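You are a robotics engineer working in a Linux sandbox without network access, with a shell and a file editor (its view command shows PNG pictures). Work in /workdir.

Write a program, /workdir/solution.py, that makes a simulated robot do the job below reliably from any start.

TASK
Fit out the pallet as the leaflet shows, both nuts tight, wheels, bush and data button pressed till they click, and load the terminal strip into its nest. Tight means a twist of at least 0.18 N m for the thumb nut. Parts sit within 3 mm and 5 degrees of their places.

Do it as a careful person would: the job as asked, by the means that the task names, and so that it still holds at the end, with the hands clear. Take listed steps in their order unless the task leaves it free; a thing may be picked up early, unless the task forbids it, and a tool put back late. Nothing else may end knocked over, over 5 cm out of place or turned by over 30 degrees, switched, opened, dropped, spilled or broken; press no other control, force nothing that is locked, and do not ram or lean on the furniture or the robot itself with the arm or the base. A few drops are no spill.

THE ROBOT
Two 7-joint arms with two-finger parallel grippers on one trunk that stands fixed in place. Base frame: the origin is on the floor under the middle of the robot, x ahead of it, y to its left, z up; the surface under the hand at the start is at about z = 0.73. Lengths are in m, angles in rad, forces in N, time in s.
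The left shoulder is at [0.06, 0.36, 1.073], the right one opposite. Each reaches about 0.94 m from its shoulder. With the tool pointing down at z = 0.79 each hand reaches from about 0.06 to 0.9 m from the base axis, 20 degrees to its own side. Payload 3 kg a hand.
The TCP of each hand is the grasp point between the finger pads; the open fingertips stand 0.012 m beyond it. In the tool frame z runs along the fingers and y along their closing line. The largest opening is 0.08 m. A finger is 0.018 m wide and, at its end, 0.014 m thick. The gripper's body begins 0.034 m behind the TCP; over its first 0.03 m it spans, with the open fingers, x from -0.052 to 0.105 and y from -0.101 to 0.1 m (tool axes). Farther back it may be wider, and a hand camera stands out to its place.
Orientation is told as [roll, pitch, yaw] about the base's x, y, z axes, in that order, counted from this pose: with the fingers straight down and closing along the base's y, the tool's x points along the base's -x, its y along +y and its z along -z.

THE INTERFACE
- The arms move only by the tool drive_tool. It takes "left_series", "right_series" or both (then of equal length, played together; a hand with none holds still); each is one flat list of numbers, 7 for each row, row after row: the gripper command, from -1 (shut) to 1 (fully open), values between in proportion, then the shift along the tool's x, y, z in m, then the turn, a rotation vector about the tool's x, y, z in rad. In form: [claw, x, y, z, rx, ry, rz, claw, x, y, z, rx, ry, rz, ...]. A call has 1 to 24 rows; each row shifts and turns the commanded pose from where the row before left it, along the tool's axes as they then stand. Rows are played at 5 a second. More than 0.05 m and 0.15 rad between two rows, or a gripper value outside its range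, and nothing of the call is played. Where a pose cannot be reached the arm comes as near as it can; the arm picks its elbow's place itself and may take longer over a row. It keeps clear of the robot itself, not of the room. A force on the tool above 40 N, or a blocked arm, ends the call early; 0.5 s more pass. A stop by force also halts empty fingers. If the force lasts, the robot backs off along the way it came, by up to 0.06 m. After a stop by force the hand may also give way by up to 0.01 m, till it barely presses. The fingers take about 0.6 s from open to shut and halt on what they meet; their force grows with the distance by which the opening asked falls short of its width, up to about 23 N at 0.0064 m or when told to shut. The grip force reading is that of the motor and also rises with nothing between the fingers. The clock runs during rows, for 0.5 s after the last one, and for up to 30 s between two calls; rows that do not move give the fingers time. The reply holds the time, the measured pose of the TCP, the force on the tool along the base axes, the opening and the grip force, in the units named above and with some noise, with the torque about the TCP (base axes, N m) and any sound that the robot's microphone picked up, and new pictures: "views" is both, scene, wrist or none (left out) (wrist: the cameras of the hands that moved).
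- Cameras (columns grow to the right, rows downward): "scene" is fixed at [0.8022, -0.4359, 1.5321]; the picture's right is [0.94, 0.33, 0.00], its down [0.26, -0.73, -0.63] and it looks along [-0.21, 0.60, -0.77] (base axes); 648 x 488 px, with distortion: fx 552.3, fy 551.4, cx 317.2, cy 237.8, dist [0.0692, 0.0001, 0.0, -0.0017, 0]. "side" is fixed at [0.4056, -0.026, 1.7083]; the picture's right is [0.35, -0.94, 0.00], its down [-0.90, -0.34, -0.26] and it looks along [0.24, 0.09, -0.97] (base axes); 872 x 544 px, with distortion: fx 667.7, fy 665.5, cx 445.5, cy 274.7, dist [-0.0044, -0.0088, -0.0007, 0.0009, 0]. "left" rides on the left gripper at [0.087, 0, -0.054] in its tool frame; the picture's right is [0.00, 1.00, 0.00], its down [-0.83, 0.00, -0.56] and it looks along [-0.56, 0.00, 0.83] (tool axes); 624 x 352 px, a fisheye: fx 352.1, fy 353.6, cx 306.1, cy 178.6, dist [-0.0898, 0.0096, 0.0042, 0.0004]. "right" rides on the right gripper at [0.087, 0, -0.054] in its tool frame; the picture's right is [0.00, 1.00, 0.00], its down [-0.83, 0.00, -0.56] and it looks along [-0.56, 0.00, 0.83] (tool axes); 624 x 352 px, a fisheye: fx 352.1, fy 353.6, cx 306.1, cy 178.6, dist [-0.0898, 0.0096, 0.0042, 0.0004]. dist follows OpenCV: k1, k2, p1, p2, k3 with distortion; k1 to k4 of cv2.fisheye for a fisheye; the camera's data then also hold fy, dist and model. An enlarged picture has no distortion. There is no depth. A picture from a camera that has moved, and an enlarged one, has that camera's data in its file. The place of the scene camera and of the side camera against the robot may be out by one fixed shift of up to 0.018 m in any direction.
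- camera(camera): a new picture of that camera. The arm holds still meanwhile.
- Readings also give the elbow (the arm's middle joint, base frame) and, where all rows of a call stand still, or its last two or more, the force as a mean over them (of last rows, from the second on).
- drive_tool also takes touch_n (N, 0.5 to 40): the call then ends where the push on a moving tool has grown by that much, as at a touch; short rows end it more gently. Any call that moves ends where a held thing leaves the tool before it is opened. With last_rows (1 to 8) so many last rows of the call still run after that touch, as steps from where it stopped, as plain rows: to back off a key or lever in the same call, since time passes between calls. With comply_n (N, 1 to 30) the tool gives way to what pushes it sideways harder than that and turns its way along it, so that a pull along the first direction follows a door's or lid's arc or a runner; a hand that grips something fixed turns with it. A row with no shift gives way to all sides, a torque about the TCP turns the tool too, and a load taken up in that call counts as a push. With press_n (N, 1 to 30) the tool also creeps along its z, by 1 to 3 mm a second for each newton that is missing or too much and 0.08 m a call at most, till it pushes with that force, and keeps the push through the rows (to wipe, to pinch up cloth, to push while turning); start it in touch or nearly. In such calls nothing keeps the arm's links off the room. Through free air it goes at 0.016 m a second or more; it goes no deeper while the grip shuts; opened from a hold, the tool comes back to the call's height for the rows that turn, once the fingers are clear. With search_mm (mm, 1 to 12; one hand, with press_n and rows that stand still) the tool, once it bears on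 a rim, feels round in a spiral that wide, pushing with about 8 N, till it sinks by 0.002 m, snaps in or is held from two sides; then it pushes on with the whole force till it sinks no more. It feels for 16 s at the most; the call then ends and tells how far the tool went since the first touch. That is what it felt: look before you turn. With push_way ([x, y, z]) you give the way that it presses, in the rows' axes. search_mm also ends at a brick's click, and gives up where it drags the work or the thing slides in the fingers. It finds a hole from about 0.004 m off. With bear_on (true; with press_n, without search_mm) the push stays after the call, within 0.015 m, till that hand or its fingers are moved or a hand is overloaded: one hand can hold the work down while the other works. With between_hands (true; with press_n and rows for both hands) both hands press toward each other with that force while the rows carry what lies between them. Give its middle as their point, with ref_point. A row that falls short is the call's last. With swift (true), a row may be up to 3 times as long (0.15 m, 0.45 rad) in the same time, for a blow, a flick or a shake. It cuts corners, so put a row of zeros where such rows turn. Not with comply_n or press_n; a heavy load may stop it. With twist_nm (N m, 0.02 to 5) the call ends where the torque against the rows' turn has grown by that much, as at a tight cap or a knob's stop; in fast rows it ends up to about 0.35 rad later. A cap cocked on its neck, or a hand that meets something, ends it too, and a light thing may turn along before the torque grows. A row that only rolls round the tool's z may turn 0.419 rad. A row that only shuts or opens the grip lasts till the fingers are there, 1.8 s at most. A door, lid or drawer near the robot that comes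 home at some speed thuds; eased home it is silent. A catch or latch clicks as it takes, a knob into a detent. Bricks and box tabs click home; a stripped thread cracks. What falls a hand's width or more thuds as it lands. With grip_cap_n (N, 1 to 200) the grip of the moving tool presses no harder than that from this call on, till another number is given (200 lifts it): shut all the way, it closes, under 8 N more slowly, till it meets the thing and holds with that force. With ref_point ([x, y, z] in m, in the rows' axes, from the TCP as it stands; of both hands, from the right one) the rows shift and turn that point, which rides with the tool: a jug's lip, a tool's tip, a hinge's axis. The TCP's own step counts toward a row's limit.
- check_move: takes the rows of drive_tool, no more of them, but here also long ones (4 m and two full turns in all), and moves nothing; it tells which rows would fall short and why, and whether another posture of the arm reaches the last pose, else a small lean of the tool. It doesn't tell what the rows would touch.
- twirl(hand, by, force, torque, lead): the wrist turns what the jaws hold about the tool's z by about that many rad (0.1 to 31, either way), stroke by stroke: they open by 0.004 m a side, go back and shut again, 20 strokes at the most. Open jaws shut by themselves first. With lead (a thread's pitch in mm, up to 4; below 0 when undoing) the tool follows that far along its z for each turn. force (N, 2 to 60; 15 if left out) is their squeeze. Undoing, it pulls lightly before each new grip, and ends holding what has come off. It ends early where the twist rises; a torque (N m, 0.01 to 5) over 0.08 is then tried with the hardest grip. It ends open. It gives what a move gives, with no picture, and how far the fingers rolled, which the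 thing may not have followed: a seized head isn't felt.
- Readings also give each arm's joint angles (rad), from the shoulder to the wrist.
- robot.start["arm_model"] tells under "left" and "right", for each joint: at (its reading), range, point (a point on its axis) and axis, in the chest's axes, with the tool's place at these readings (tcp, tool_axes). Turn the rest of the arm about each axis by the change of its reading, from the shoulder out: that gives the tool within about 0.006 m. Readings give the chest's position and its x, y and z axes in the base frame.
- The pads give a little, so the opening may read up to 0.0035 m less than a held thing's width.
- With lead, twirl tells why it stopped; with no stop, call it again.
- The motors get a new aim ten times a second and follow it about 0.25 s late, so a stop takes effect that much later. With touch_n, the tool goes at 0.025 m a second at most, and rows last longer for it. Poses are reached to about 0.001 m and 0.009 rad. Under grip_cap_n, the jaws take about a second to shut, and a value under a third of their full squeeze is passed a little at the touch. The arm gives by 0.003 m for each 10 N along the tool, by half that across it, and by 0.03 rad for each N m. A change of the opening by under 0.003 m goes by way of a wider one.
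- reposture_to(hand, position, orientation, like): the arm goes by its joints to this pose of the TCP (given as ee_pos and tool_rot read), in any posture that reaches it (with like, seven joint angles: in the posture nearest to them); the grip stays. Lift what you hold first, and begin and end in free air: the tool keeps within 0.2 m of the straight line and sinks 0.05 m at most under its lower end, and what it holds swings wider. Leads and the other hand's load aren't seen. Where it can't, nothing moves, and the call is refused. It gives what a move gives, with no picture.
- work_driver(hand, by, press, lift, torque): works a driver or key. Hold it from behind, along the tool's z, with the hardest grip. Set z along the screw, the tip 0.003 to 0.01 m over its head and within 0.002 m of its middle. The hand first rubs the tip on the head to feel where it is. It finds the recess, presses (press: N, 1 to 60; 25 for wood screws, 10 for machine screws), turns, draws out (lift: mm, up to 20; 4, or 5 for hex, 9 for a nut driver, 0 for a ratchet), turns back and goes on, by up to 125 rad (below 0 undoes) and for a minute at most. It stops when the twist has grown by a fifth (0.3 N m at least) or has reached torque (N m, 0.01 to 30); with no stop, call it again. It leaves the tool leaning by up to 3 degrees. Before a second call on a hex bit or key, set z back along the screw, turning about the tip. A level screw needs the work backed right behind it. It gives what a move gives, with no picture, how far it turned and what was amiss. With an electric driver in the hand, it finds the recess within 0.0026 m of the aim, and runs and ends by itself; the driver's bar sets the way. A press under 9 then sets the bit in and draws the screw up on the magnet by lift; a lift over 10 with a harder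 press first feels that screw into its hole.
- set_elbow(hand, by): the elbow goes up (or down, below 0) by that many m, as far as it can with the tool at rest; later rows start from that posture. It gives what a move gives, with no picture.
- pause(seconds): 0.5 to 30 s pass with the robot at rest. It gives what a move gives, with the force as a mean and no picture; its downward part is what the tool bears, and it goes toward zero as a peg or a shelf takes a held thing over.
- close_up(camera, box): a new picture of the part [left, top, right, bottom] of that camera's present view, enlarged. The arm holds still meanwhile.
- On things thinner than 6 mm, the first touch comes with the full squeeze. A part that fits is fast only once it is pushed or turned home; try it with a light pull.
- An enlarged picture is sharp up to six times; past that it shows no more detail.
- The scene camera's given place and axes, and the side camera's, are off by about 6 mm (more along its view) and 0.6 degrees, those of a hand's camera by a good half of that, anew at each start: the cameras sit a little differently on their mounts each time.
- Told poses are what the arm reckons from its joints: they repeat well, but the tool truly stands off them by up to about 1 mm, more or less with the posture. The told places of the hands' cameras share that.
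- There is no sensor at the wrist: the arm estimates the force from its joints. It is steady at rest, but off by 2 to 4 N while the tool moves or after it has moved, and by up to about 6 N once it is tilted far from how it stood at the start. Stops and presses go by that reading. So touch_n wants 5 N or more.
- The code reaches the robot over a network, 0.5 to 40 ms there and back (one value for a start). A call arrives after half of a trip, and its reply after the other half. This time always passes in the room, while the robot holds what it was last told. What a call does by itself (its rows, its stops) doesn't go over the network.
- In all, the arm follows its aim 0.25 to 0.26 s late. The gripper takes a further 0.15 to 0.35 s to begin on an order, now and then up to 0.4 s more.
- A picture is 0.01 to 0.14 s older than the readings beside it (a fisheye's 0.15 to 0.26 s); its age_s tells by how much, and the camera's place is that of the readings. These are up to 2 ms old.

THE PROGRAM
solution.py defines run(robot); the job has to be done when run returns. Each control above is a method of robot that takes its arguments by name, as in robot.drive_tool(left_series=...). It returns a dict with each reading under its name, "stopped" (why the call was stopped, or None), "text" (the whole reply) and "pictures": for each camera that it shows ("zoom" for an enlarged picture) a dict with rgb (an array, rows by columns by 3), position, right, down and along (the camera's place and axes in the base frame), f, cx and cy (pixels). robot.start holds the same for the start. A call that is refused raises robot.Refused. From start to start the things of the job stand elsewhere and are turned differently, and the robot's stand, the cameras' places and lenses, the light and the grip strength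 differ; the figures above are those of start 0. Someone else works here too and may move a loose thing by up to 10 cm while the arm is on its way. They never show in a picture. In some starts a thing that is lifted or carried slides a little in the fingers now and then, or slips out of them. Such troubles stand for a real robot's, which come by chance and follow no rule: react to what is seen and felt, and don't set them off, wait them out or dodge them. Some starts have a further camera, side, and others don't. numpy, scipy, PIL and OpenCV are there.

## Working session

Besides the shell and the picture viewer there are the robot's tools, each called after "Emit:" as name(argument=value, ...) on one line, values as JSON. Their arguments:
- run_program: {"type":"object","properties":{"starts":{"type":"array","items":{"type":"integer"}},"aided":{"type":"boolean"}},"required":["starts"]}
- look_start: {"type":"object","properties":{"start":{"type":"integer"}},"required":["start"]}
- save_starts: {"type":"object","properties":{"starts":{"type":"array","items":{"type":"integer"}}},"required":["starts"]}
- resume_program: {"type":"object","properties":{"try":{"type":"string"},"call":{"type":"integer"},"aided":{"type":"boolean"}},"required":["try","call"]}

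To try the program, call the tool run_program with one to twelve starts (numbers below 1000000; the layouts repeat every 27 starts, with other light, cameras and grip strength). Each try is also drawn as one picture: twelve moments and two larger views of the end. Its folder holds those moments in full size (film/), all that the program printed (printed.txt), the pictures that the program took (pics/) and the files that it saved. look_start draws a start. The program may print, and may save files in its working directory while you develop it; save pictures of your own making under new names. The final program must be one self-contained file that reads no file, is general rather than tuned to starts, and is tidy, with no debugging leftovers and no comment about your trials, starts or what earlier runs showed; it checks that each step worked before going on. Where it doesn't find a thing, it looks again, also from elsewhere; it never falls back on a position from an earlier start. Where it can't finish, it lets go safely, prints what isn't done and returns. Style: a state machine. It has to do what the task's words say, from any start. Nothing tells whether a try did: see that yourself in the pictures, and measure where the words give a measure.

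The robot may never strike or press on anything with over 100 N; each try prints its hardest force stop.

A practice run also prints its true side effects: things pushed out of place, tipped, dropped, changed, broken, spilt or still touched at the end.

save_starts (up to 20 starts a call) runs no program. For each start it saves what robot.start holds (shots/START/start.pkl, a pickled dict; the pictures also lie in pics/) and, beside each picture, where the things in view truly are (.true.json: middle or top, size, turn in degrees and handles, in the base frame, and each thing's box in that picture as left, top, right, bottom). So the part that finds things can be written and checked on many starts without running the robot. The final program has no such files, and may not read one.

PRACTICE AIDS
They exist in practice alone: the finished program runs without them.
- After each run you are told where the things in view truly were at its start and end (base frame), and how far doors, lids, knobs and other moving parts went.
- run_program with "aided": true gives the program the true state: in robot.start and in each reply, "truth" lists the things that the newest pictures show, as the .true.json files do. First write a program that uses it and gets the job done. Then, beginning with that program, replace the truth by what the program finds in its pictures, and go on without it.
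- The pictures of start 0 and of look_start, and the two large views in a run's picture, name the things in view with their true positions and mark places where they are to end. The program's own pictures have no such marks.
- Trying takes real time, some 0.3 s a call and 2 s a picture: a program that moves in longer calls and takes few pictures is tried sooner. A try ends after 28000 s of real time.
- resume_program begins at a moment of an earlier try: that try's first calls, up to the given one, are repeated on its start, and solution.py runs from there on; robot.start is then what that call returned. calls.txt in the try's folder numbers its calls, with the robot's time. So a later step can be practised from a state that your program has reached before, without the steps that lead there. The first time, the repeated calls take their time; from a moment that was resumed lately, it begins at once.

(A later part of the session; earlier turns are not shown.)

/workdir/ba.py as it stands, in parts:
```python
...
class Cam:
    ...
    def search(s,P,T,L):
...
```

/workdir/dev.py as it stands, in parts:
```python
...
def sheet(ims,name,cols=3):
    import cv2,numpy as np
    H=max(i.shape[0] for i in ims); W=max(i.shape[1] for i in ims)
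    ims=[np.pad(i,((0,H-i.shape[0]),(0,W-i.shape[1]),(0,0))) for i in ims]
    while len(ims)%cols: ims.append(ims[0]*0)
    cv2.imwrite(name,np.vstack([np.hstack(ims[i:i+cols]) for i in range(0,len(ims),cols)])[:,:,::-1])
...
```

```bash
cd /workdir && cat src/b_shapes.py
```

```text
# ---------------------------------------------------------------- models of the parts

class Shape:
    """A part as the edges that a camera sees and the solids that hide things. Built in mm."""

    def __init__(self, spacing, roughness=0.3):
        self.spacing, self.roughness = spacing, roughness * MM
        self.edges = np.zeros((0, 4, 3))  # point, tangent and the normals of the two faces
        self.walls = []                   # upright cylinders whose outline is an edge
        self.solids = []                  # (is round, middle, half size)

    def _add_edges(self, points, *directions):
        columns = [points * MM] + [np.broadcast_to(d, points.shape) for d in directions]
        self.edges = np.concatenate([self.edges, np.stack(columns, 1)])
        return self

    def ring(self, radius, z, at=(0, 0), faces=(90, 0)):
        """A level circle; its faces' normals rise by these angles from straight outward."""
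        count = max(10, round(2 * math.pi * radius / min(self.spacing, 1.5)))
        angles = np.arange(count) * 2 * math.pi / count
        out = np.c_[np.cos(angles), np.sin(angles), np.zeros(count)]
        normals = [out * math.cos(a * DEG) + UP * math.sin(a * DEG) for a in faces]
        return self._add_edges(out * radius + [*at, z], np.cross(UP, out), *normals)

    def line(self, start, end, normal_a, normal_b):
        start, end = np.array(start, float), np.array(end, float)
        count = max(3, round(np.linalg.norm(end - start) / self.spacing))
        points = start + np.outer((np.arange(count) + 0.5) / count, end - start)
        return self._add_edges(points, unit(end - start), normal_a, normal_b)

    def recess(self, middle, half, z):
        """The rim of a rectangular hole in a level face."""
        (x, y), (dx, dy) = middle, half
        for side in (-1, 1):
            self.line((x + side * dx, y - dy, z), (x + side * dx, y + dy, z), UP, UP)
            self.line((x - dx, y + side * dy, z), (x + dx, y + side * dy, z), UP, UP)
        return self

    def solid(self, is_round, middle, half):
        self.solids.append((is_round, np.array(middle) * MM, np.array(half) * MM))
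        return self

    def cylinder(self, radius, bottom, top, at=(0, 0)):
        self.walls.append((np.array(at) * MM, radius * MM, bottom * MM, top * MM))
        return self.solid(True, (*at, (bottom + top) / 2), (radius, radius, (top - bottom) / 2))

    def block(self, half_x, half_y, bottom, top, foot=True):
        middle = np.array([0, 0, (bottom + top) / 2])
        half = np.array([half_x, half_y, (top - bottom) / 2])
        axes = np.eye(3)
        for along, (a, b) in enumerate(((1, 2), (0, 2), (0, 1))):
            for sa, sb in itertools.product((-1, 1), repeat=2):
                if foot or (b == 2 and sb > 0):
                    centre = middle + half * (sa * axes[a] + sb * axes[b])
                    reach = half * axes[along]
                    self.line(centre - reach, centre + reach, sa * axes[a], sb * axes[b])
        return self.solid(False, middle, half)

    def seen_edges(self, eye):
        """Points and tangents of the edges that show from eye, all in the part's frame."""
        sight = eye - self.edges[:, 0]
        facing = np.maximum((sight * self.edges[:, 2]).sum(1), (sight * self.edges[:, 3]).sum(1))
        points, tangents = [self.edges[facing > 0, 0]], [self.edges[facing > 0, 1]]
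        for at, radius, bottom, top in self.walls:
            offset = eye[:2] - at
            if np.linalg.norm(offset) > 2 * radius:
                bearing = math.atan2(offset[1], offset[0])
                spread = math.acos(radius / np.linalg.norm(offset))
                count = max(3, round((top - bottom) / (min(self.spacing, 1.5) * MM)))
                heights = bottom + (np.arange(count) + 0.5) / count * (top - bottom)
                for angle in (bearing - spread, bearing + spread):
                    foot = at + radius * np.array([math.cos(angle), math.sin(angle)])
                    points.append(np.c_[np.tile(foot, (count, 1)), heights])
                    tangents.append(np.tile(UP, (count, 1)))
        points, tangents = np.vstack(points), np.vstack(tangents)
        shown = ~self.hides(points, eye, -0.15 * MM)
        return points[shown], tangents[shown]

    def hides(self, points, eye, margin):
        """Which sight lines from the points to eye cross a solid grown by margin."""
        ray = eye - points
        ray[np.abs(ray) < 1e-9] = 1e-9
        hidden = np.zeros(len(points), bool)
        for is_round, middle, half in self.solids:
            start, size = points - middle, half + margin
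            low, high = (-size - start) / ray, (size - start) / ray
            enter = np.maximum(np.minimum(low, high).max(1), 0)
            leave = np.minimum(np.maximum(low, high).min(1), 1)
            if is_round:
                a = (ray[:, :2] ** 2).sum(1)
                b = (ray[:, :2] * start[:, :2]).sum(1)
                root = np.sqrt(np.maximum(b * b - a * ((start[:, :2] ** 2).sum(1) - size[0] ** 2), 0))
                enter, leave = np.maximum(enter, (-b - root) / a), np.minimum(leave, (root - b) / a)
            hidden |= leave > enter
        return hidden

    def hulls(self):
        """The corner points of each solid."""
        angles = np.arange(24) * 15 * DEG
        circle = np.array([(math.cos(a), math.sin(a), z) for z in (-1, 1) for a in angles])
        cube = np.array(list(itertools.product((-1, 1), repeat=3)))
        return [middle + half * (circle if is_round else cube) for is_round, middle, half in self.solids]

    @cached_property
    def skin(self):
        """Points all round the part."""
        return np.vstack([self.edges[:, 0], *self.hulls()])


# Places on the pallet in mm: x away from the robot, y to its left, z from the plate's top.
PLATE_HALF = (66, 81)
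PLATE_THICKNESS = 17
DOWEL_HOLES = ((18.5, 30), (18.5, -30))
STUDS = ((0, 62), (0, -62))
POSTS = ((54, 69), (54, -69), (-54, 69), (-54, -69))
BUSH_HOLE = (-49.1, -26)
BUTTON_HOLE = (49, 0)
FLAG_SLOT = (-50, 24)
POCKET = (-7, 0)


def pallet_shape():
    shape = Shape(3).block(*PLATE_HALF, -PLATE_THICKNESS, 0, foot=False)
    shape.recess(FLAG_SLOT, (2.43, 13.5), 0).ring(6.5, 0, BUSH_HOLE).ring(5.25, 0, BUTTON_HOLE)
    for at in DOWEL_HOLES:
        shape.ring(4.27, 0, at)
    for at in POSTS:
        shape.cylinder(4, 1.5, 14, at).ring(2.8, 15.2, at).solid(True, (*at, 14.5), (3, 3, 0.6))
    for at in STUDS:
        shape.solid(True, (*at, 15), (3, 3, 15))
    return shape


def nest_shape():
    shape = Shape(2.5).block(28, 76, -8, 8).recess(POCKET, (15.5, 44.5), 8)
    for at in DOWEL_HOLES:
        shape.ring(4.6, 8, at, (90, 90)).ring(4.6, -8, at, (-90, -90))
    for at in STUDS:
        shape.ring(4.15, 8, at, (90, 90)).ring(4.15, -8, at, (-90, -90))
    return shape


def strip_shape():
    shape = Shape(2).block(15, 44, -8, 8)
    for side, index in itertools.product((-1, 1), range(12)):
        shape.ring(1.9, 8.05, (side * 9.85, (index - 5.5) * 7.22), (90, 90))
    return shape


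def dowel_shape():
    shape = Shape(1).cylinder(4, -16.6, 16.6)
    for end in (-1, 1):
        shape.ring(2.8, 18 * end, faces=(90 * end, 45 * end)).solid(True, (0, 0, 17.3 * end), (2.8, 2.8, 0.7))
    return shape


def wheel_shape():
    shape = Shape(1).cylinder(13, -5, 5)
    for end in (-1, 1):
        shape.ring(12.85, 5.85 * end, faces=(90 * end, 0)).ring(4.25, 5 * end, faces=(135 * end, 135 * end))
    return shape


def nut_shape():
    shape = Shape(1, roughness=0.6).cylinder(12.7, -5, 5).cylinder(7, -10, -5)
    shape.ring(12.5, 5).ring(12.5, -5, faces=(-90, 0)).ring(3.4, 5, faces=(90, 90))
    return shape.ring(7, -10, faces=(-90, 0)).ring(3.4, -10, faces=(-90, -90))


def bush_shape():
    shape = Shape(1).cylinder(9, -6, 5).cylinder(6, -14.3, -6)
    shape.ring(8.85, 5.85).ring(9, -6, faces=(-90, 0)).ring(4, 5, faces=(135, 135))
    return shape.ring(5.8, -14.6, faces=(-90, 0))


def button_shape():
    shape = Shape(1).cylinder(12, -5.5, 4).cylinder(5, -13.8, -5.5)
    shape.ring(10.5, 5.5, faces=(90, 45)).ring(12, 4, faces=(45, 0)).ring(12, -5.5, faces=(-90, 0))
    return shape.ring(4.8, -14.1, faces=(-90, 0)).solid(True, (0, 0, 4.7), (10.5, 10.5, 0.8))


def flag_shape():
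    return Shape(1).block(2, 13, -15.8, 15.8).recess((0, 0), (0.8, 11.8), 17).solid(False, (0, 0, 0), (0.8, 11.8, 17))


# Places on the kit's board in mm, from the middle of its top.
BOARD_HALF = (130, 310)
BOARD_THICKNESS = 10
DOWEL_HOLDERS = ((-70, 135), (-5, 135))
FLAG_HOLDER = (0, -140)
LEAFLET_HALF_WIDTH, LEAFLET_HEIGHT, LEAFLET_DEPTH = 210, 265, 153


def holders_shape():
    shape = Shape(10)
    for at, radius, height in (*((at, 9, 12) for at in DOWEL_HOLDERS), ((0, -205), 11, 10), ((0, -270), 10, 10)):
        shape.ring(radius, height, at).solid(True, (*at, height / 2), (radius, radius, height / 2))
    return shape.recess(FLAG_HOLDER, (7, 18), 10).solid(False, (*FLAG_HOLDER, 5), (7, 18, 5))


def board_shape():
    return holders_shape().block(*BOARD_HALF, -BOARD_THICKNESS, 0, foot=False)


def surroundings_shape():
    """Where the hands keep out, seen from the board: the kit to its right and the wall to its left."""
    shape = Shape(1).solid(False, (50, -450, 0), (200, 55, 18)).solid(False, (150, -700, 0), (300, 195, 250))
    return shape.solid(False, (0, 700, 0), (600, 145, 600))


def leaflet_shape():
    """The sloping card, from the middle of its foot; a fine stair stands for its body."""
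    shape, half, back, steps = Shape(8), LEAFLET_HALF_WIDTH, LEAFLET_DEPTH, 50
    shape.line((0, -half, 1), (0, half, 1), UP, UP)
    for y in (-half, half):
        shape.line((0, y, 1), (back, y, LEAFLET_HEIGHT), UP, UP)
    for step in range(steps):
        front, top = (step + 1) / steps * back, (step + 1) / steps * LEAFLET_HEIGHT
        shape.solid(False, ((front + back) / 2, 0, top / 2), ((back - front) / 2, half, top / 2))
    return shape


def hand_shape(opening):
    """A hand in its tool frame, with the fingers that far apart."""
    shape, gap = Shape(1), opening / MM / 2
    for side in (-1, 1):
        for near, far, thickness, half_width in FINGER_SECTIONS:
            shape.solid(False, (0, side * (gap + thickness / 2), (near + far) / 2),
                        (half_width, thickness / 2, (far - near) / 2))
    return shape


# A finger along the tool's z: from, to, thickness and half width in mm.
FINGER_SECTIONS = ((4, 12.5, 14, 9), (-12, 4, 17, 9.5), (-22, -12, 22, 10.5), (-34, -22, 27, 11))
```

```bash
cd /workdir && cat sh.py lg.py; python lg.py 024; python sh.py 024 10 55 110 | cut -c1-230
```

```text
"""sh.py RUN START FROMCALL TOCALL: part of a log"""
import sys,re
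T=open(f'/workdir/runs/{sys.argv[1]}_start{sys.argv[2]}/log.txt').read()
for blk in re.split(r'\n(?=\[\d+ p)',T):
    m=re.match(r'\[(\d+) p',blk)
    if m and int(sys.argv[3])<=int(m[1])<=int(sys.argv[4]):
        blk=re.sub(r'stopped in row (\d+) \(\w+ hand\): the (force on the tool changed|torque grew).*',r'STOP\1',blk)
        blk=re.sub(r' cpu \d+| tilt 0.[01]|\'|touch_n|twist_nm','',blk); blk=re.sub(r' +',' ',blk).replace('[ ','[').replace(' ]',']')
        if 'INSPECT' in blk.split('\n')[0] and len(sys.argv)<6: blk=blk.split('\n')[0]
        print('\n'.join(l[:190] for l in blk.split('\n')))
"""compact summary of logs: lg.py RUN [start]"""
import sys,glob,re
for d in sorted(glob.glob(f'/workdir/runs/{sys.argv[1]}_start*'),key=lambda d:int(d.split('start')[1])):
    if len(sys.argv)>2 and d.split('start')[1] not in sys.argv[2:]: continue
    T=open(d+'/log.txt').read(); out=[]
    gf=re.findall(r'gf ([\d.]+)',T)
    for blk in re.split(r'\n(?=\[\d+ p)',T):
        m=re.match(r'\[(\d+) p(\d+)\].* (\w+)$',blk.split('\n')[0])
        if not m: continue
        n,st=m[1],m[3]
        if st=='CHOOSE':
            k=re.search(r'\n  ([a-z ]+) \[.*(left|right) -> (\S+).*lean (\d+)/(\d+)',blk)
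            if k: out.append(k[1].split()[-1][:3]+k[2][0].upper()+('*' if k[3]=='spot' else '')+(f'({k[4]}/{k[5]})' if max(int(k[4]),int(k[5]))>25 else ''))
        if st=='INSERT':
            f=re.findall(r"touch_n': (\d+)",blk); out.append(':'+(f[-1] if f else '?')+('S' if 'search_mm' in blk else ''))
        if st=='TIGHTEN': out.append('T%d/%s'%(len(re.findall("twist_nm",blk)),re.findall(r"twist_nm': ([\d.]+)",blk)[-1:]))
        if st in('PULL_PALLET','SURVEY','INSPECT','RECOVER'): out.append(st[:4])
        for x in re.findall(r'MISHAP (.*)',blk): out.append(f'<<{n} {st}: {x[:90]}>>')
        for x in re.findall(r'heard: (\w+)',blk):
            if x!='snap': out.append(f'!{x}@{n}')
        if 'Traceback' in blk: out.append('CRASH '+blk[-400:])
    print(d.split('_')[-1],'gf',gf[:1],' '.join(out).replace(' :',':'))
start1 gf ['43.9'] SURV dowL:12:6S dowL:6 nesL:6 nutL:6 T7/['0.27'] nutR:6 T14/['0.32'] wheL <<172 APPROACH: the wheel is not where it was>> RECO INSP SURV wheL:6 wheL:12 wheL:6 wheL:12 butL:12 busL:6 flaL:6 strL:12:6 INSP
start2 gf ['19.9'] SURV dowL:6 dowL:6 nesL:6 nutL:6 T11/['0.25'] nutL:6 T15/['0.29'] wheL:6 wheL:6 wheL:12 wheL:20 butL:6 busR*(40/40) busL:6 flaL flaL:6 strR(30/30):12:12:12 <<315 INSERT: the terminal strip does not go home>> RECO strL:6 INSP
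start3 gf ['30.1'] SURV busR* PULL dowL:12:6S dowL:12:6S nesL:6 nutL:6 T14/['0.32'] nutR nutR:6 T14/['0.32'] wheL:6 wheL:6 wheL:6 wheL:6 butR(30/30):12:6S busR:6 flaR flaR:6 strR:12 INSP
start4 gf ['33.8'] SURV wheR* PULL dowL:12 dowL:6 nesL:6 nutR:6 T14/['0.32'] nutR:6 T14/['0.32'] wheL:12 wheL:12 wheR:12 wheL <<256 APPROACH: the wheel is not where it was>> RECO INSP SURV wheL:12:6 butR:6 busR busR:6 flaR flaR:6 strR(30/30):6 INSP
start5 gf ['23.4'] SURV wheL* PULL dowL:12 dowL:12 nesL* nesL:6 nutL:6 T14/['0.32'] nutR nutR:6 T14/['0.32'] wheL:6 wheL:6 wheL:6 wheL:6 butL(30/30):12:6S busR:6 flaR flaR:6 strR strR* strL:12 INSP
start6 gf ['42.8'] SURV dowL:6 dowL:12:6S nesL:6 nutL:6 T14/['0.32'] nutL:6 T14/['0.32'] wheL:6 wheL:12:6 wheL:12 wheL:12 butL:6 busR:6 flaL:6 strR* strL:6 INSP
start7 gf ['33.4'] SURV dowL:6 dowL:6 nesL:6 nutL:6 T14/['0.32'] nutR:6 T14/['0.32'] wheL <<179 APPROACH: the wheel is not where it was>> RECO INSP SURV wheR:6 wheL:12:6S wheL:6 wheL:12 butL:6 busR <<281 APPROACH: the bush is not where it was>> RECO INSP SURV busR <<299 APPROACH: the bush is not where it was>> RECO INSP SURV busR busR:12:28S <<343 CARRY: the bush has shifted in the fingers>> RECO busR*(35/45) <<354 GRASP: a finger met something beside the bush>> RECO INSP SURV busR*(35/45) <<375 GRASP: a finger met something beside the bush>> RECO INSP SURV busR*(35/45) <<398 GRASP: a finger met something beside the bush>> RECO INSP SURV <<405 SURVEY: the left arm was stopped in row 10 (left hand): the arm was blocked; the commanded pose is>> RECO INSP SURV <<416 SURVEY: the left arm was stopped in row 10 (left hand): the arm was blocked (forearm on something >> RECO INSP SURV <<427 SURVEY: the left arm was stopped in row 10 (left hand): the arm was blocked (forearm on something >> RECO INSP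 SURV <<438 SURVEY: the left arm was stopped in row 9 (left hand): the arm was blocked (forearm on something o>> RECO INSP SURV <<449 SURVEY: the left arm was stopped in row 9 (left hand): the arm was blocked (forearm on something o>> RECO <<458 FINISH: the left arm was stopped in row 3 (left hand): the arm was blocked (forearm on something o>> RECO <<459 FINISH: the left arm was stopped in row 2 (left hand): the arm was blocked; the commanded pose is >> RECO
start8 gf ['42.4'] SURV butR* PULL dowL:6 dowL:6 nesL:6 nutR:12 T14/['0.32'] nutR(31/30) nutR(34/20):6 T14/['0.32'] wheL:12 wheL:12:6 wheR(30/0):6 wheR:12:6S butR <<293 CARRY: the pallet is not where it was>> RECO butL:6 busL:6 flaR flaR:6 <<349 CHOOSE: there is no way to go on with the terminal strip>> RECO INSP SURV strR:6 INSP
start9 gf ['39.4'] SURV PULL dowL:12 dowL:12 nesL <<93 CARRY: the pallet is not where it was>> RECO nesL:6 nutL nutL:6 T15/['0.23'] nutR nutR:6 T14/['0.32'] wheL:12 wheL:12 wheL:12 wheL <<266 APPROACH: the wheel is not where it was>> RECO INSP SURV wheL:12:6S butL:6 busR:12:28S <<341 INSERT: the right arm was stopped in row 4 (right hand): the force on the tool passed its limit at>> RECO busR:6 flaL flaL:6 strL:6 INSP
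start10 gf ['31.9'] SURV dowR:12 dowL dowL:12:12:12 <<82 INSERT: the dowel does not go home>> RECO dowL dowL dowL(32/0) <<99 GRASP: the left arm was stopped in row 8 (left hand): the arm was blocked (forearm on something o>> RECO INSP SURV dowL(28/30) <<135 APPROACH: the dowel is not where it was>> RECO INSP SURV <<173 CHOOSE: there is no way to go on with the dowel>> RECO INSP SURV <<208 CHOOSE: there is no way to go on with the dowel>> RECO INSP SURV <<244 CHOOSE: there is no way to go on with the dowel>> RECO INSP SURV <<281 CHOOSE: there is no way to go on with the dowel>> RECO INSP SURV <<317 CHOOSE: there is no way to go on with the dowel>> RECO INSP SURV <<353 CHOOSE: there is no way to go on with the dowel>> RECO INSP SURV <<391 CHOOSE: there is no way to go on with the dowel>> RECO INSP SURV <<425 CHOOSE: there is no way to go on with the dowel>> RECO INSP SURV <<463 CHOOSE: there is no way to go on with the dowel>> RECO
start11 gf ['29.1'] SURV dowL:12 dowL:6 nesL <<79 CARRY: the left arm was stopped in row 11 (left hand): the held thing left the tool; the commande>> RECO INSP SURV <<82 SURVEY: not found: nest>> RECO INSP SURV <<130 SURVEY: not found: nest>> RECO INSP SURV <<185 SURVEY: the left arm was stopped in row 11 (left hand): the arm was blocked; the commanded pose is>> RECO INSP SURV <<206 SURVEY: the left arm was stopped in row 12 (left hand): the arm was blocked; the commanded pose is>> RECO INSP SURV <<227 SURVEY: the left arm was stopped in row 11 (left hand): the arm was blocked; the commanded pose is>> RECO INSP SURV <<250 SURVEY: the left arm was stopped in row 11 (left hand): the arm was blocked; the commanded pose is>> RECO INSP SURV <<272 SURVEY: the left arm was stopped in row 10 (left hand): the arm was blocked (forearm on something >> RECO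 INSP SURV <<294 SURVEY: the left arm was stopped in row 10 (left hand): the arm was blocked (forearm on something >> RECO INSP SURV <<315 SURVEY: the left arm was stopped in row 11 (left hand): the arm was blocked; the commanded pose is>> RECO INSP SURV <<335 SURVEY: the left arm was stopped in row 10 (left hand): the arm was blocked (forearm on something >> RECO INSP SURV <<358 SURVEY: the left arm was stopped in row 10 (left hand): the arm was blocked (forearm on something >> RECO <<378 FINISH: the left arm was stopped in row 2 (left hand): the arm was blocked; the commanded pose is >> RECO <<379 FINISH: the left arm was stopped in row 2 (left hand): the arm was blocked (forearm on something o>> RECO <<380 FINISH: the left arm was stopped in row 2 (left hand): the arm was blocked; the commanded pose is >>
start12 gf ['40.3'] SURV dowL dowL:12 dowR(27/0) dowL:6 nesL:6 nutR:6 T14/['0.32'] nutL(53/0):6 T14/['0.32'] wheL:12 wheL:6 wheL:6 wheR wheR:12 butR:12:6S busR:6 flaR flaR:12:6S strR:6 INSP
[55 p30] 76s CHECK
 p31 measure_pallet: [740.2 9.3 757.2] yaw -0.1 0.92
 p31 measure_seated: dowel 0.92 [0.1 0.3 -0.4] [0.2 0.2 0.]
[56 p31] 76s CHOOSE
 dowel [692.9 144. 758.2] yaw 0.0 left -> (18.5, 30) cost 0.9 w 8.0 play 5 lean 0/0
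[56 p31] 76s APPROACH
 p32 identify: dowel 0.83 [704.8 144.1 757.5] tilt 30.5 yaw -92.2 from [692.9 144.]
 p32 look_again: 0.83 [11.8 0.1 -0.7] [-1.2 -30.5 -0.]
[59 p32] 84s CHOOSE
 dowel [704.8 144.1 757.5] tilt 30.5 yaw -92.2 left -> (18.5, 30) cost 2.9 w 8.0 play 5 lean 10/20
[59 p32] 84s APPROACH
 p33 look_again: 0.91 [1.6 -0.5 0.1] [-1.1 -2.5 -0.6]
[61 p33] 87s GRASP
 [63] l {: 9} [700.8 145. 770.3] F[-1.9 0.9 -0.4] Tz 0.02 op 17.6 
[65 p33] 92s CARRY
 p34 measure_held: [0.4 -0.1 -0.] [0.3 0.9 0.1] op 7.1 gf 32.3
 p35 measure_pallet: [738.9 9.3 756.6] yaw -0.5 0.83
 target [757.7 39.2 765.1] yaw -15.2 tool z goal 778.8
[68 p35] 96s INSERT
 [70] l {: 6} [758.5 41.8 782.3] F[-0.7 0.1 1.3] Tz -0.01 op 7.1 STOP6
 [71] l {: 12} [759. 41.9 781.6] F[-1. 0.5 1.6] Tz 0.05 op 7.1 STOP4
[72 p35] 101s CARRY
 p36 measure_held: [-0. -0.2 -0.1] [-0. 1.4 -0.] op 7.1 gf 32.1
 p37 measure_pallet: [739.2 9.3 756.7] yaw -0.5 0.85
 target [757.9 39.1 765.1] yaw -15.4 tool z goal 778.8
[75 p37] 103s INSERT
 [77] l {: 6} [758.9 41.3 782.3] F[-1. 0.1 0.9] Tz 0.03 op 7.1 STOP6
 [78] l {: 12} [759.4 41.1 782.1] F[-0.9 0.6 0.4] Tz 0.0 op 7.1 STOP4
[79 p37] 108s CARRY
 p38 measure_held: [0. -0.1 -0.] [-0.1 1.5 -0.] op 7.1 gf 32.1
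 p39 measure_pallet: [739.1 9.5 756.8] yaw -0.5 0.85
 target [757.9 39.3 765.2] yaw -15.4 tool z goal 779.0
[82 p39] 110s INSERT
 [84] l {: 6} [758.7 41. 782.7] F[-0.2 0.2 1.1] Tz 0.09 op 7.1 STOP6
 [85] l {: 12} [758.8 40.6 782.4] F[-1.2 0.3 0.2] Tz 0.01 op 7.1 STOP4
 MISHAP the dowel does not go home
[86 p39] 116s RECOVER
[86 p39] 116s CARRY
 p40 measure_held: [0.9 -0. 0.1] [0.2 -1.8 0.] op 7.1 gf 32.1
[88 p40] 118s SET_DOWN
 [90] l {: 6} [694.4 146.5 767.8] F[-0.4 0.2 0.9] Tz 0.06 op 7.1 
 p41 identify: dowel 0.70 [692.6 138.2 758.7] tilt 12.8 yaw -23.4 from [693.7 143.3]
 p41 look_again: 0.70 [-1.1 -5.1 0.7] [11.8 -5.1 -0.]
[93 p41] 124s CHOOSE
 dowel [692.6 138.2 758.7] tilt 12.8 yaw -23.4 left -> (18.5, 30) cost 2.0 w 8.0 play 5 lean 3/10
[93 p41] 124s APPROACH
 p42 identify: dowel 0.55 [690.8 134.3 758.3] tilt 21.3 yaw -32.4 from [692.6 138.2]
 p42 look_again: 0.55 [-1.8 -3.9 -0.5] [6.3 -6.2 -0.7]
[95 p42] 126s CHOOSE
 dowel [690.8 134.3 758.3] tilt 21.3 yaw -32.4 left -> (18.5, 30) cost 2.4 w 8.0 play 5 lean 21/0
[95 p42] 126s APPROACH
 p43 identify: dowel 0.73 [686.9 128.7 756.2] tilt 32.4 yaw -66.2 from [690.8 134.3]
 p43 look_again: 0.73 [-3.9 -5.6 -2.1] [-3.4 -17.1 -6.3]
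[97 p43] 130s CHOOSE
 dowel [686.9 128.7 756.2] tilt 32.4 yaw -66.2 left -> (18.5, 30) cost 2.2 w 8.0 play 5 lean 32/0
[97 p43] 130s APPROACH
 p44 identify: dowel 0.76 [687. 126.2 751.3] tilt 56.1 yaw 175.8 from [686.9 128.7]
 p44 look_again: 0.76 [0.1 -2.5 -4.8] [-63.5 25.2 -30.5]
[99 p44] 133s GRASP
 [100] l {} [677.7 125.4 790.9] F[-1. 1.5 0.8] Tz 0.05 op 18.1 the left forearm leant on something, up to 76 N | hardest press of base, trunk or arm so far: 36 N | stopped in row 8 (left han
 MISHAP the left arm was stopped in row 8 (left hand): the arm was blocked (forearm on something outside); the commanded pose is now the measured one
[100 p44] 136s RECOVER
 [101] l {} [677.8 125.4 790.8] F[-0.8 1.2 1.7] Tz 0.03 op 24.1 hardest press of base, trunk or arm so far: 36 N
 [102] l {} [677.8 125.4 840.5] F[-1. 1.4 1.2] Tz 0.03 op 24.1 hardest press of base, trunk or arm so far: 36 N
[102 p44] 139s INSPECT
[104 p45] 142s SURVEY
 [105] l {} [575.5 278.5 1046.5] F[-2.2 0.3 -0.2] Tz 0.07 op 79.9 hardest press of base, trunk or arm so far: 36 N
 p50 identify: nest 0.97 [800.1 282.8 747.3] yaw -95.4 from [801.7 284.7]
 p51 identify: thumb nut 0.70 [791.8 -156.9 750.3] yaw 0.0 from [795.5 -165.5]
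 p52 identify: data button 0.60 [767.7 -327.5 742.2] tilt 58.1 yaw 24.8 from [758.5 -308.5]
 p53 identify: bush 0.88 [586.8 -25.8 754.8] yaw 0.0 from [589.5 -37.5]
 p54 identify: wheel 0.96 [597.4 55.3 746.3] yaw 0.0 from [597.5 51.5]
 p55 identify: wheel 0.98 [639.5 181.7 746.4] yaw 0.0 from [640.5 179.5]
 p56 identify: wheel 0.99 [651.9 231.2 746.3] yaw 0.0 from [652.5 229.5]
 p57 identify: wheel 0.98 [579.2 239. 746.4] yaw 0.0 from [579.5 237.5]
 [118] l {} [572.1 10.8 1046.2] F[-0.8 -0.5 -0.8] Tz 0.0 op 79.9 hardest press of base, trunk or arm so far: 36 N
 p61 identify: terminal strip 0.72 [671.2 -335.2 737.2] yaw 94.0 from [667.7 -332.3]
 p62 identify: thumb nut 0.87 [582.5 -254.9 750.3] yaw 0.0 from [584.5 -261.7]
 p63 identify: thumb nut 0.92 [793.6 -157.6 750.3] yaw 0.0 from [799.5 -161.7]
 p64 identify: data button 0.78 [768.7 -324.3 743.9] yaw 0.0 from [769.5 -326.7]
 [126] l {} [419.9 399.7 1030.7] F[-0.7 -0.7 0.4] Tz 0.04 op 79.9 hardest press of base, trunk or arm so far: 36 N
 [127] r {} [571.8 -229.3 1045.7] F[0.1 -1. 0.1] Tz 0.13 op 79.7 hardest press of base, trunk or arm so far: 36 N
 p68 identify: terminal strip 1.00 [675. -333.9 737.4] yaw -85.5 from [671.6 -333.7]
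 p69 identify: data button 0.81 [772.3 -322.4 744.] yaw 0.0 from [771.9 -323.2]
 [133] r {} [584.7 -350.7 955.6] F[-0.5 -1. 0.1] Tz 0.02 op 79.7 hardest press of base, trunk or arm so far: 36 N
 p71 identify: dowel 0.95 [699.8 107.6 753.] tilt 55.9 yaw -24.5 from [706. 121.8]
 terminal strip [675. -333.9 737.4] yaw -85.5 1.00
 wheel [651.9 231.2 746.3] yaw 0.0 0.99
 wheel [579.2 239. 746.4] yaw 0.0 0.98
 wheel [639.5 181.7 746.4] yaw 0.0 0.98
 nest [800.1 282.8 747.3] yaw -95.4 0.97
 wheel [597.4 55.3 746.3] yaw 0.0 0.96
 dowel [699.8 107.6 753.] tilt 55.9 yaw -24.5 0.95
 thumb nut [793.6 -157.6 750.3] yaw 0.0 0.92
 bush [586.8 -25.8 754.8] yaw 0.0 0.88
 thumb nut [582.5 -254.9 750.3] yaw 0.0 0.87
 flag [695.3 -130.1 757.3] yaw -0.2 0.82
 data button [772.3 -322.4 744.] yaw 0.0 0.81
 board [699. 8.8 740.] yaw 0.0 pallet [739.8 9.4 757.1] yaw -0.6 leaflet [839. 8.8 730.1] yaw -0.3
```

```bash
cd /workdir && cat dev.py ds.py; ls runs/024_start10/pics | sed -n '55,100p' | tr '\n' ' '
```

```text
"""development helpers: loads the src parts into one namespace"""
import glob,os
def load(upto='z'):
    src=''.join(open(f).read() for f in sorted(glob.glob('/workdir/src/*.py')) if os.path.basename(f)[0]<=upto)
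    open('/workdir/built.py','w').write(src)
    return src
def overlay(view,items,scale=1,gain=1.4):
    import cv2,numpy as np
    im=cv2.convertScaleAbs(cv2.resize(view.rgb,None,fx=scale,fy=scale,interpolation=cv2.INTER_CUBIC),alpha=gain)
    cols=[(255,0,255),(0,255,255),(255,255,0),(0,255,0)]
    for k,(shape,where) in enumerate(items):
        _,px,_=view.edge_samples(shape,where)
        for u in (px+.5)*scale-.5: cv2.circle(im,tuple(np.round(u*16).astype(int).tolist()),12,cols[k%4],-1,cv2.LINE_AA,4)
    return im
def sheet(ims,name,cols=3):
    import cv2,numpy as np
    H=max(i.shape[0] for i in ims); W=max(i.shape[1] for i in ims)
    ims=[np.pad(i,((0,H-i.shape[0]),(0,W-i.shape[1]),(0,0))) for i in ims]
    while len(ims)%cols: ims.append(ims[0]*0)
    cv2.imwrite(name,np.vstack([np.hstack(ims[i:i+cols]) for i in range(0,len(ims),cols)])[:,:,::-1])
if __name__=='__main__': load()
"""dataset helpers"""
import json,glob,os,cv2,numpy as np,tab
def pic(f):
    d=json.load(open(f[:-4]+'.json')); d['rgb']=cv2.imread(f)[:,:,::-1].copy(); return d
RUNS=[108,110,112,116,119,121,124,128,130,131,132,133]
def surveys(s):
    return [(f,'left' if 'left' in f else 'right') for f in sorted(glob.glob(f'/workdir/runs/020_start{s}/pics/*.png')) if ('left' in f or 'right' in f) and '/000_' not in f]
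def layout(s):
    T=tab.truth(s%27); f=[t for t in T if 'flag' in t['name']][0]['centre']; return T,round(f[0],2),round(f[1]+0.14,2)
043_zoom.json 043_zoom.png 047_right.json 047_right.png 048_zoom.json 048_zoom.png 049_zoom.json 049_zoom.png 052_zoom.json 052_zoom.png 059_zoom.json 059_zoom.png 060_zoom.json 060_zoom.png 068_zoom.json 068_zoom.png 072_zoom.json 072_zoom.png 074_zoom.json 074_zoom.png 082_zoom.json 082_zoom.png 083_zoom.json 083_zoom.png 090_zoom.json 090_zoom.png 091_zoom.json 091_zoom.png 098_zoom.json 098_zoom.png 099_zoom.json 099_zoom.png 106_zoom.json 106_zoom.png 112_zoom.json 112_zoom.png 114_zoom.json 114_zoom.png 117_zoom.json 117_zoom.png 119_zoom.json 119_zoom.png 125_zoom.json 125_zoom.png 128_left.json 128_left.png 
```

```bash
cd /workdir && cat > pp.py <<'E'
"""pp.py RUN START p1 p2 ... : sheet of the program's pictures by log number"""
import sys,glob,cv2,numpy as np,dev
fs=[f for f in sorted(glob.glob(f'/workdir/runs/{sys.argv[1]}_start{sys.argv[2]}/pics/*.png')) if '/000_' not in f]
ims=[]
for p in sys.argv[3:]:
    im=cv2.imread(fs[int(p)-1])[:,:,::-1]; s=400/im.shape[0]
    im=cv2.convertScaleAbs(cv2.resize(im,None,fx=s,fy=s,interpolation=cv2.INTER_AREA),alpha=1.3)[:, :520].copy()
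    cv2.putText(im,p,(5,20),0,0.7,(255,255,0),2); ims.append(im)
dev.sheet(ims,'/workdir/v/m.png',min(4,len(ims)))
E
python pp.py 024 10 32 33 34 36 41 42 44 71
```

```text
(no output)
```

View /workdir/v/m.png

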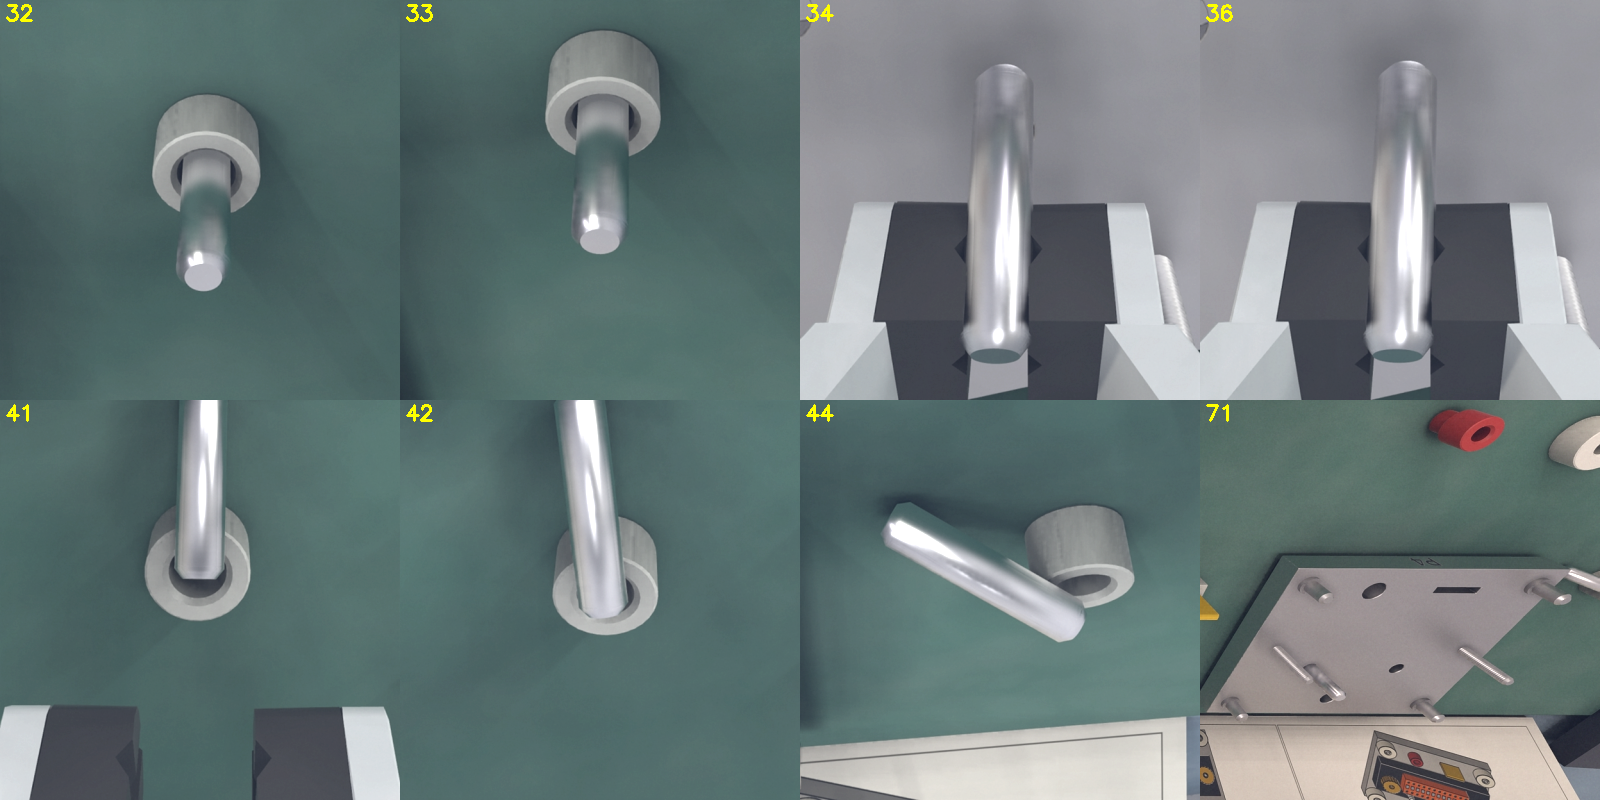

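```bash
cd /workdir && cat > st.py <<'E'
"""st.py RUN [starts]: the inserts that needed a second try"""
import sys,glob,re
for d in sorted(glob.glob(f'/workdir/runs/{sys.argv[1]}_start*'),key=lambda d:int(d.split('start')[1])):
    if len(sys.argv)>2 and d.split('start')[1] not in sys.argv[2:]: continue
    T=open(d+'/log.txt').read()
    for job in re.split(r'\n(?=\[\d+ p\d+\] \S+ cpu \d+ CHOOSE)',T):
        if job.count(' INSERT')<2: continue
        k=re.search(r'\n  ([a-z ]+) \[.*(left|right) -> (.*) cost.*lean (\d+)/(\d+)',job)
        print('==',d.split('_')[-1],k.groups())
        goal=0
        for l in job.split('\n'):
            l=re.sub(r' +',' ',l).replace('[ ','[').replace(' ]',']')
            if 'look_again' in l or 'measure_held' in l or 'measure_seated' in l or 'MISHAP' in l: print('  ',l[:110])
            m=re.search(r'target (\[.*?\]).*goal (\S+)',l)
            if m: goal=float(m[2]); print('    tgt',m[1])
            m=re.search(r"\[\d+\] [lr] \{'(\w+)': (\d+).*?\} \[(\S+) (\S+) (\S+)\] F(\[.*?\])",l)
            if m and goal: print('     ',m[1][:5],m[2],m[3],m[4],'short %.1f'%(float(m[5])-goal),m[6],'snap' if 'snap' in l else '')
E
python st.py 024 1 2 3 5 6 | cut -c1-120
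```

```text
== start1 ('dowel', 'left', '(18.5, 30)', '0', '0')
    p25 look_again: 0.74 [-0.8 -0.7 0.] [0. 0. 0.]
    p26 measure_held: [0.2 -0.5 0.] [0.5 -1.1 0.] op 7.0 gf 43.9
    tgt [758.8 89. 765.3]
      touch 6 759.1 88.9 short 9.3 [-1.1 1.1 -0.1] 
      touch 12 759.3 89.5 short 8.4 [0.4 -0.2 -1.] 
    p28 measure_held: [0.4 0.1 -0.] [0.3 -1.1 -0.] op 7.0 gf 44.1
    tgt [758.8 89.1 765.2]
      touch 6 760.3 89.3 short 9.2 [-0.8 0. -1.4] 
      press 10 756.8 89.2 short 0.4 [2.8 1.2 0.2] 
    p30 measure_seated: dowel 0.83 [0.3 -0.1 -0.4] [-0.2 0.1 0.]
== start1 ('terminal strip', 'left', '(-7, 0)', '0', '0')
    p94 look_again: 1.00 [-0.7 0.5 0.5] [0. 0.1 -0.1]
    p95 measure_held: [-0.5 -0.3 0.1] [-0.1 0.1 -0.3] op 29.0 gf 44.4
    tgt [732.8 57.7 775.7]
      touch 6 733.9 57.6 short 6.3 [1.6 -0.6 2.2] 
      touch 12 733.9 58.8 short 5.6 [-1.7 2.7 3.1] 
    p97 measure_held: [-0. 0.1 -0.] [-0. 0. 0.1] op 29.0 gf 43.9
    tgt [732.8 59. 775.6]
      touch 6 733. 59.3 short 0.4 [-0.4 1.1 1.7] 
    p99 measure_seated: terminal strip 0.96 [-0.2 0.3 0.9] [0.3 0. 0.4]
== start2 ('terminal strip', 'right', '(-7, 0)', '30', '30')
    p81 look_again: 0.93 [1. 0.1 0.6] [-0.2 -0.4 0.1]
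    p82 measure_held: [-0.5 0.6 0.3] [0. -0.1 -0.] op 29.3 gf 19.6
    tgt [732.9 112.5 775.6]
      touch 6 733.9 108.5 short 2.7 [-1.8 1. -1.] 
      touch 12 734. 108.4 short 2.3 [-1.8 0.4 -0.3] 
    p84 measure_held: [-0.3 0.1 0.1] [-0.2 -0.6 -0.4] op 29.3 gf 20.2
    tgt [733.1 113. 775.9]
      touch 6 734. 110.1 short 2.7 [-1.7 0.9 -0.8] 
      touch 12 734. 110.3 short 2.6 [-1.4 0.7 -1.3] 
    p86 measure_held: [-0. 0.2 -0.] [-0. -0.5 -0.4] op 29.3 gf 19.7
    tgt [733.3 113.5 776.1]
      touch 6 734. 111.2 short 2.5 [-1.9 0.7 -0.7] 
      touch 12 734.2 110.8 short 2.5 [-2.3 -0.5 -0.4] 
    MISHAP the terminal strip does not go home
    p88 measure_held: [0.2 0.1 -0.1] [0. -0. 0.1] op 29.3 gf 19.8
      touch 6 615. -6. short -28.3 [-0.3 1.9 -0.2] 
    p89 look_again: 0.96 [0.9 0.1 0.] [-0.1 0. -0.5]
== start3 ('dowel', 'left', '(18.5, 30)', '0', '0')
    p31 look_again: 0.75 [0. -0.5 -0.1] [-0. 0. 0.]
    p32 measure_held: [0. 0.2 0.1] [-0.1 1. -0.] op 7.2 gf 29.8
    tgt [767.5 89.9 765.2]
      touch 6 766.7 89.6 short 9.5 [0.5 2. 1.] 
      touch 12 767.8 89.2 short 8.6 [-2. 1.4 -3.7] 
    p34 measure_held: [0.1 0. 0.1] [-0.3 2.3 0.] op 7.2 gf 29.9
    tgt [767.5 89.8 765.1]
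      touch 6 766.9 89.9 short 8.5 [-1.9 1.3 -1.6] 
      press 10 764.7 90.2 short 0.2 [0.8 1.9 0.3] 
    p36 measure_seated: dowel 0.83 [0.2 -0.2 -0.3] [0. -0. -0.]
== start3 ('dowel', 'left', '(18.5, -30)', '0', '0')
    p37 look_again: 0.77 [0.3 -0.6 -0.1] [0. 0. 0.]
    p38 measure_held: [0.8 0.1 0.3] [0.2 1. -0.] op 7.2 gf 30.3
    tgt [767.6 29.8 765.3]
      touch 6 769.5 29.3 short 10.5 [1.8 1. -0.6] 
      touch 12 769.8 28.9 short 10.5 [-1.1 1.1 -1.1] 
    p40 measure_held: [-1. 0.3 0.] [-0.2 -0.5 0.] op 7.2 gf 29.6
    tgt [767.6 30.2 765.4]
      touch 6 767.6 30.2 short 9.1 [-1.4 0.6 1.7] 
      press 10 769.2 29.9 short 0.1 [-3.8 0.6 0.1] 
    p42 measure_seated: dowel 0.83 [0.2 0. -0.6] [0.1 -0.1 0.]
== start3 ('data button', 'right', '(49, 0)', '30', '30')
    p76 look_again: 0.77 [1.6 -1.1 0.2] [-0. 0. 0.]
    p77 measure_held: [-0.1 -0.7 -0.2] [-0.1 -0.1 0.1] op 22.4 gf 30.0
    tgt [798.7 61.6 763.3]
      touch 6 796.7 62.8 short 9.0 [1.5 -1.5 -0.2] 
      touch 12 796.7 63.2 short 9.0 [2.4 -2. 1.5] 
    p79 measure_held: [0.5 -0.5 -0.1] [-0.1 0.1 0.1] op 22.4 gf 30.4
    tgt [800.3 63. 763.5]
      touch 6 798.9 64.7 short 8.6 [0.7 -0.6 1.7] 
      press 10 795.6 61. short -0.2 [0.6 -2. 0.7] snap
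    p81 measure_seated: data button 0.92 [0.4 -2. 0.] [0.1 -0.3 -0.]
== start5 ('data button', 'left', '(49, 0)', '30', '30')
    p80 look_again: 0.78 [1.8 -0.7 -0.1] [-0. 0. 0.]
    p81 measure_held: [0.6 0.3 -0.4] [-0.2 -0.1 0.1] op 22.4 gf 23.2
    tgt [801.5 62. 763.3]
      touch 6 799.8 61.3 short 9.3 [0.2 -1.4 1.] 
      touch 12 800.2 61.2 short 9.2 [0.4 -2. 1.5] 
    p83 measure_held: [0.5 0.1 -0.5] [0. -0. -0.] op 22.4 gf 22.7
    tgt [801.7 61.9 763.4]
      touch 6 800.6 62. short 9.6 [0.2 -2.4 0.] 
      press 10 797.8 62.3 short 0.4 [0.2 -2. 1.2] snap
    p85 measure_seated: data button 0.88 [0.3 0.8 -0.] [0.3 -0.1 0.]
== start6 ('dowel', 'left', '(18.5, -30)', '0', '0')
    p31 look_again: 0.80 [0.4 0.2 -0.1] [0. 0. 0.]
    p32 measure_held: [1.1 0.1 0.3] [0. -0.9 -0.] op 7.0 gf 42.9
    tgt [758.1 130.4 765.3]
      touch 6 759.9 130.9 short 11.4 [0. 0.2 1.8] 
      touch 12 760.5 130.5 short 11.3 [-1.9 -0.8 1.5] 
    p34 measure_held: [-0.2 0.2 0.1] [0. 2.2 0.] op 7.0 gf 43.2
    tgt [758. 130.5 765.5]
      touch 6 758.1 129.7 short 10.1 [-1.3 -1.3 1.4] 
      press 10 758.3 130. short 0.5 [-2.8 1.3 2.4] 
    p36 measure_seated: dowel 0.92 [0.3 0.1 -0.7] [0.8 -0. 0.]
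== start6 ('wheel', 'left', '(54, 69)', '0', '0')
    p57 look_again: 0.98 [0.5 0.1 -0.2] [0. 0. 0.]
    p58 measure_held: [0.4 0.3 -0.2] [0. 1.3 -0.] op 24.8 gf 43.2
    tgt [793. 229.9 765.9]
      touch 6 794.1 229.8 short 11.1 [-0.2 1. 2.5] 
      touch 12 794.1 229.9 short 10.2 [-1.4 0.8 0.5] 
    p60 measure_held: [0. -0.2 -0.4] [0.2 6.7 -0.] op 24.4 gf 42.9
    tgt [793.2 230. 766.]
      touch 6 792.5 229.6 short 0.0 [0.9 0. -1.] snap
    p62 measure_seated: wheel 0.91 [-0.3 0. -0.1] [0.4 -0.9 0.]
```

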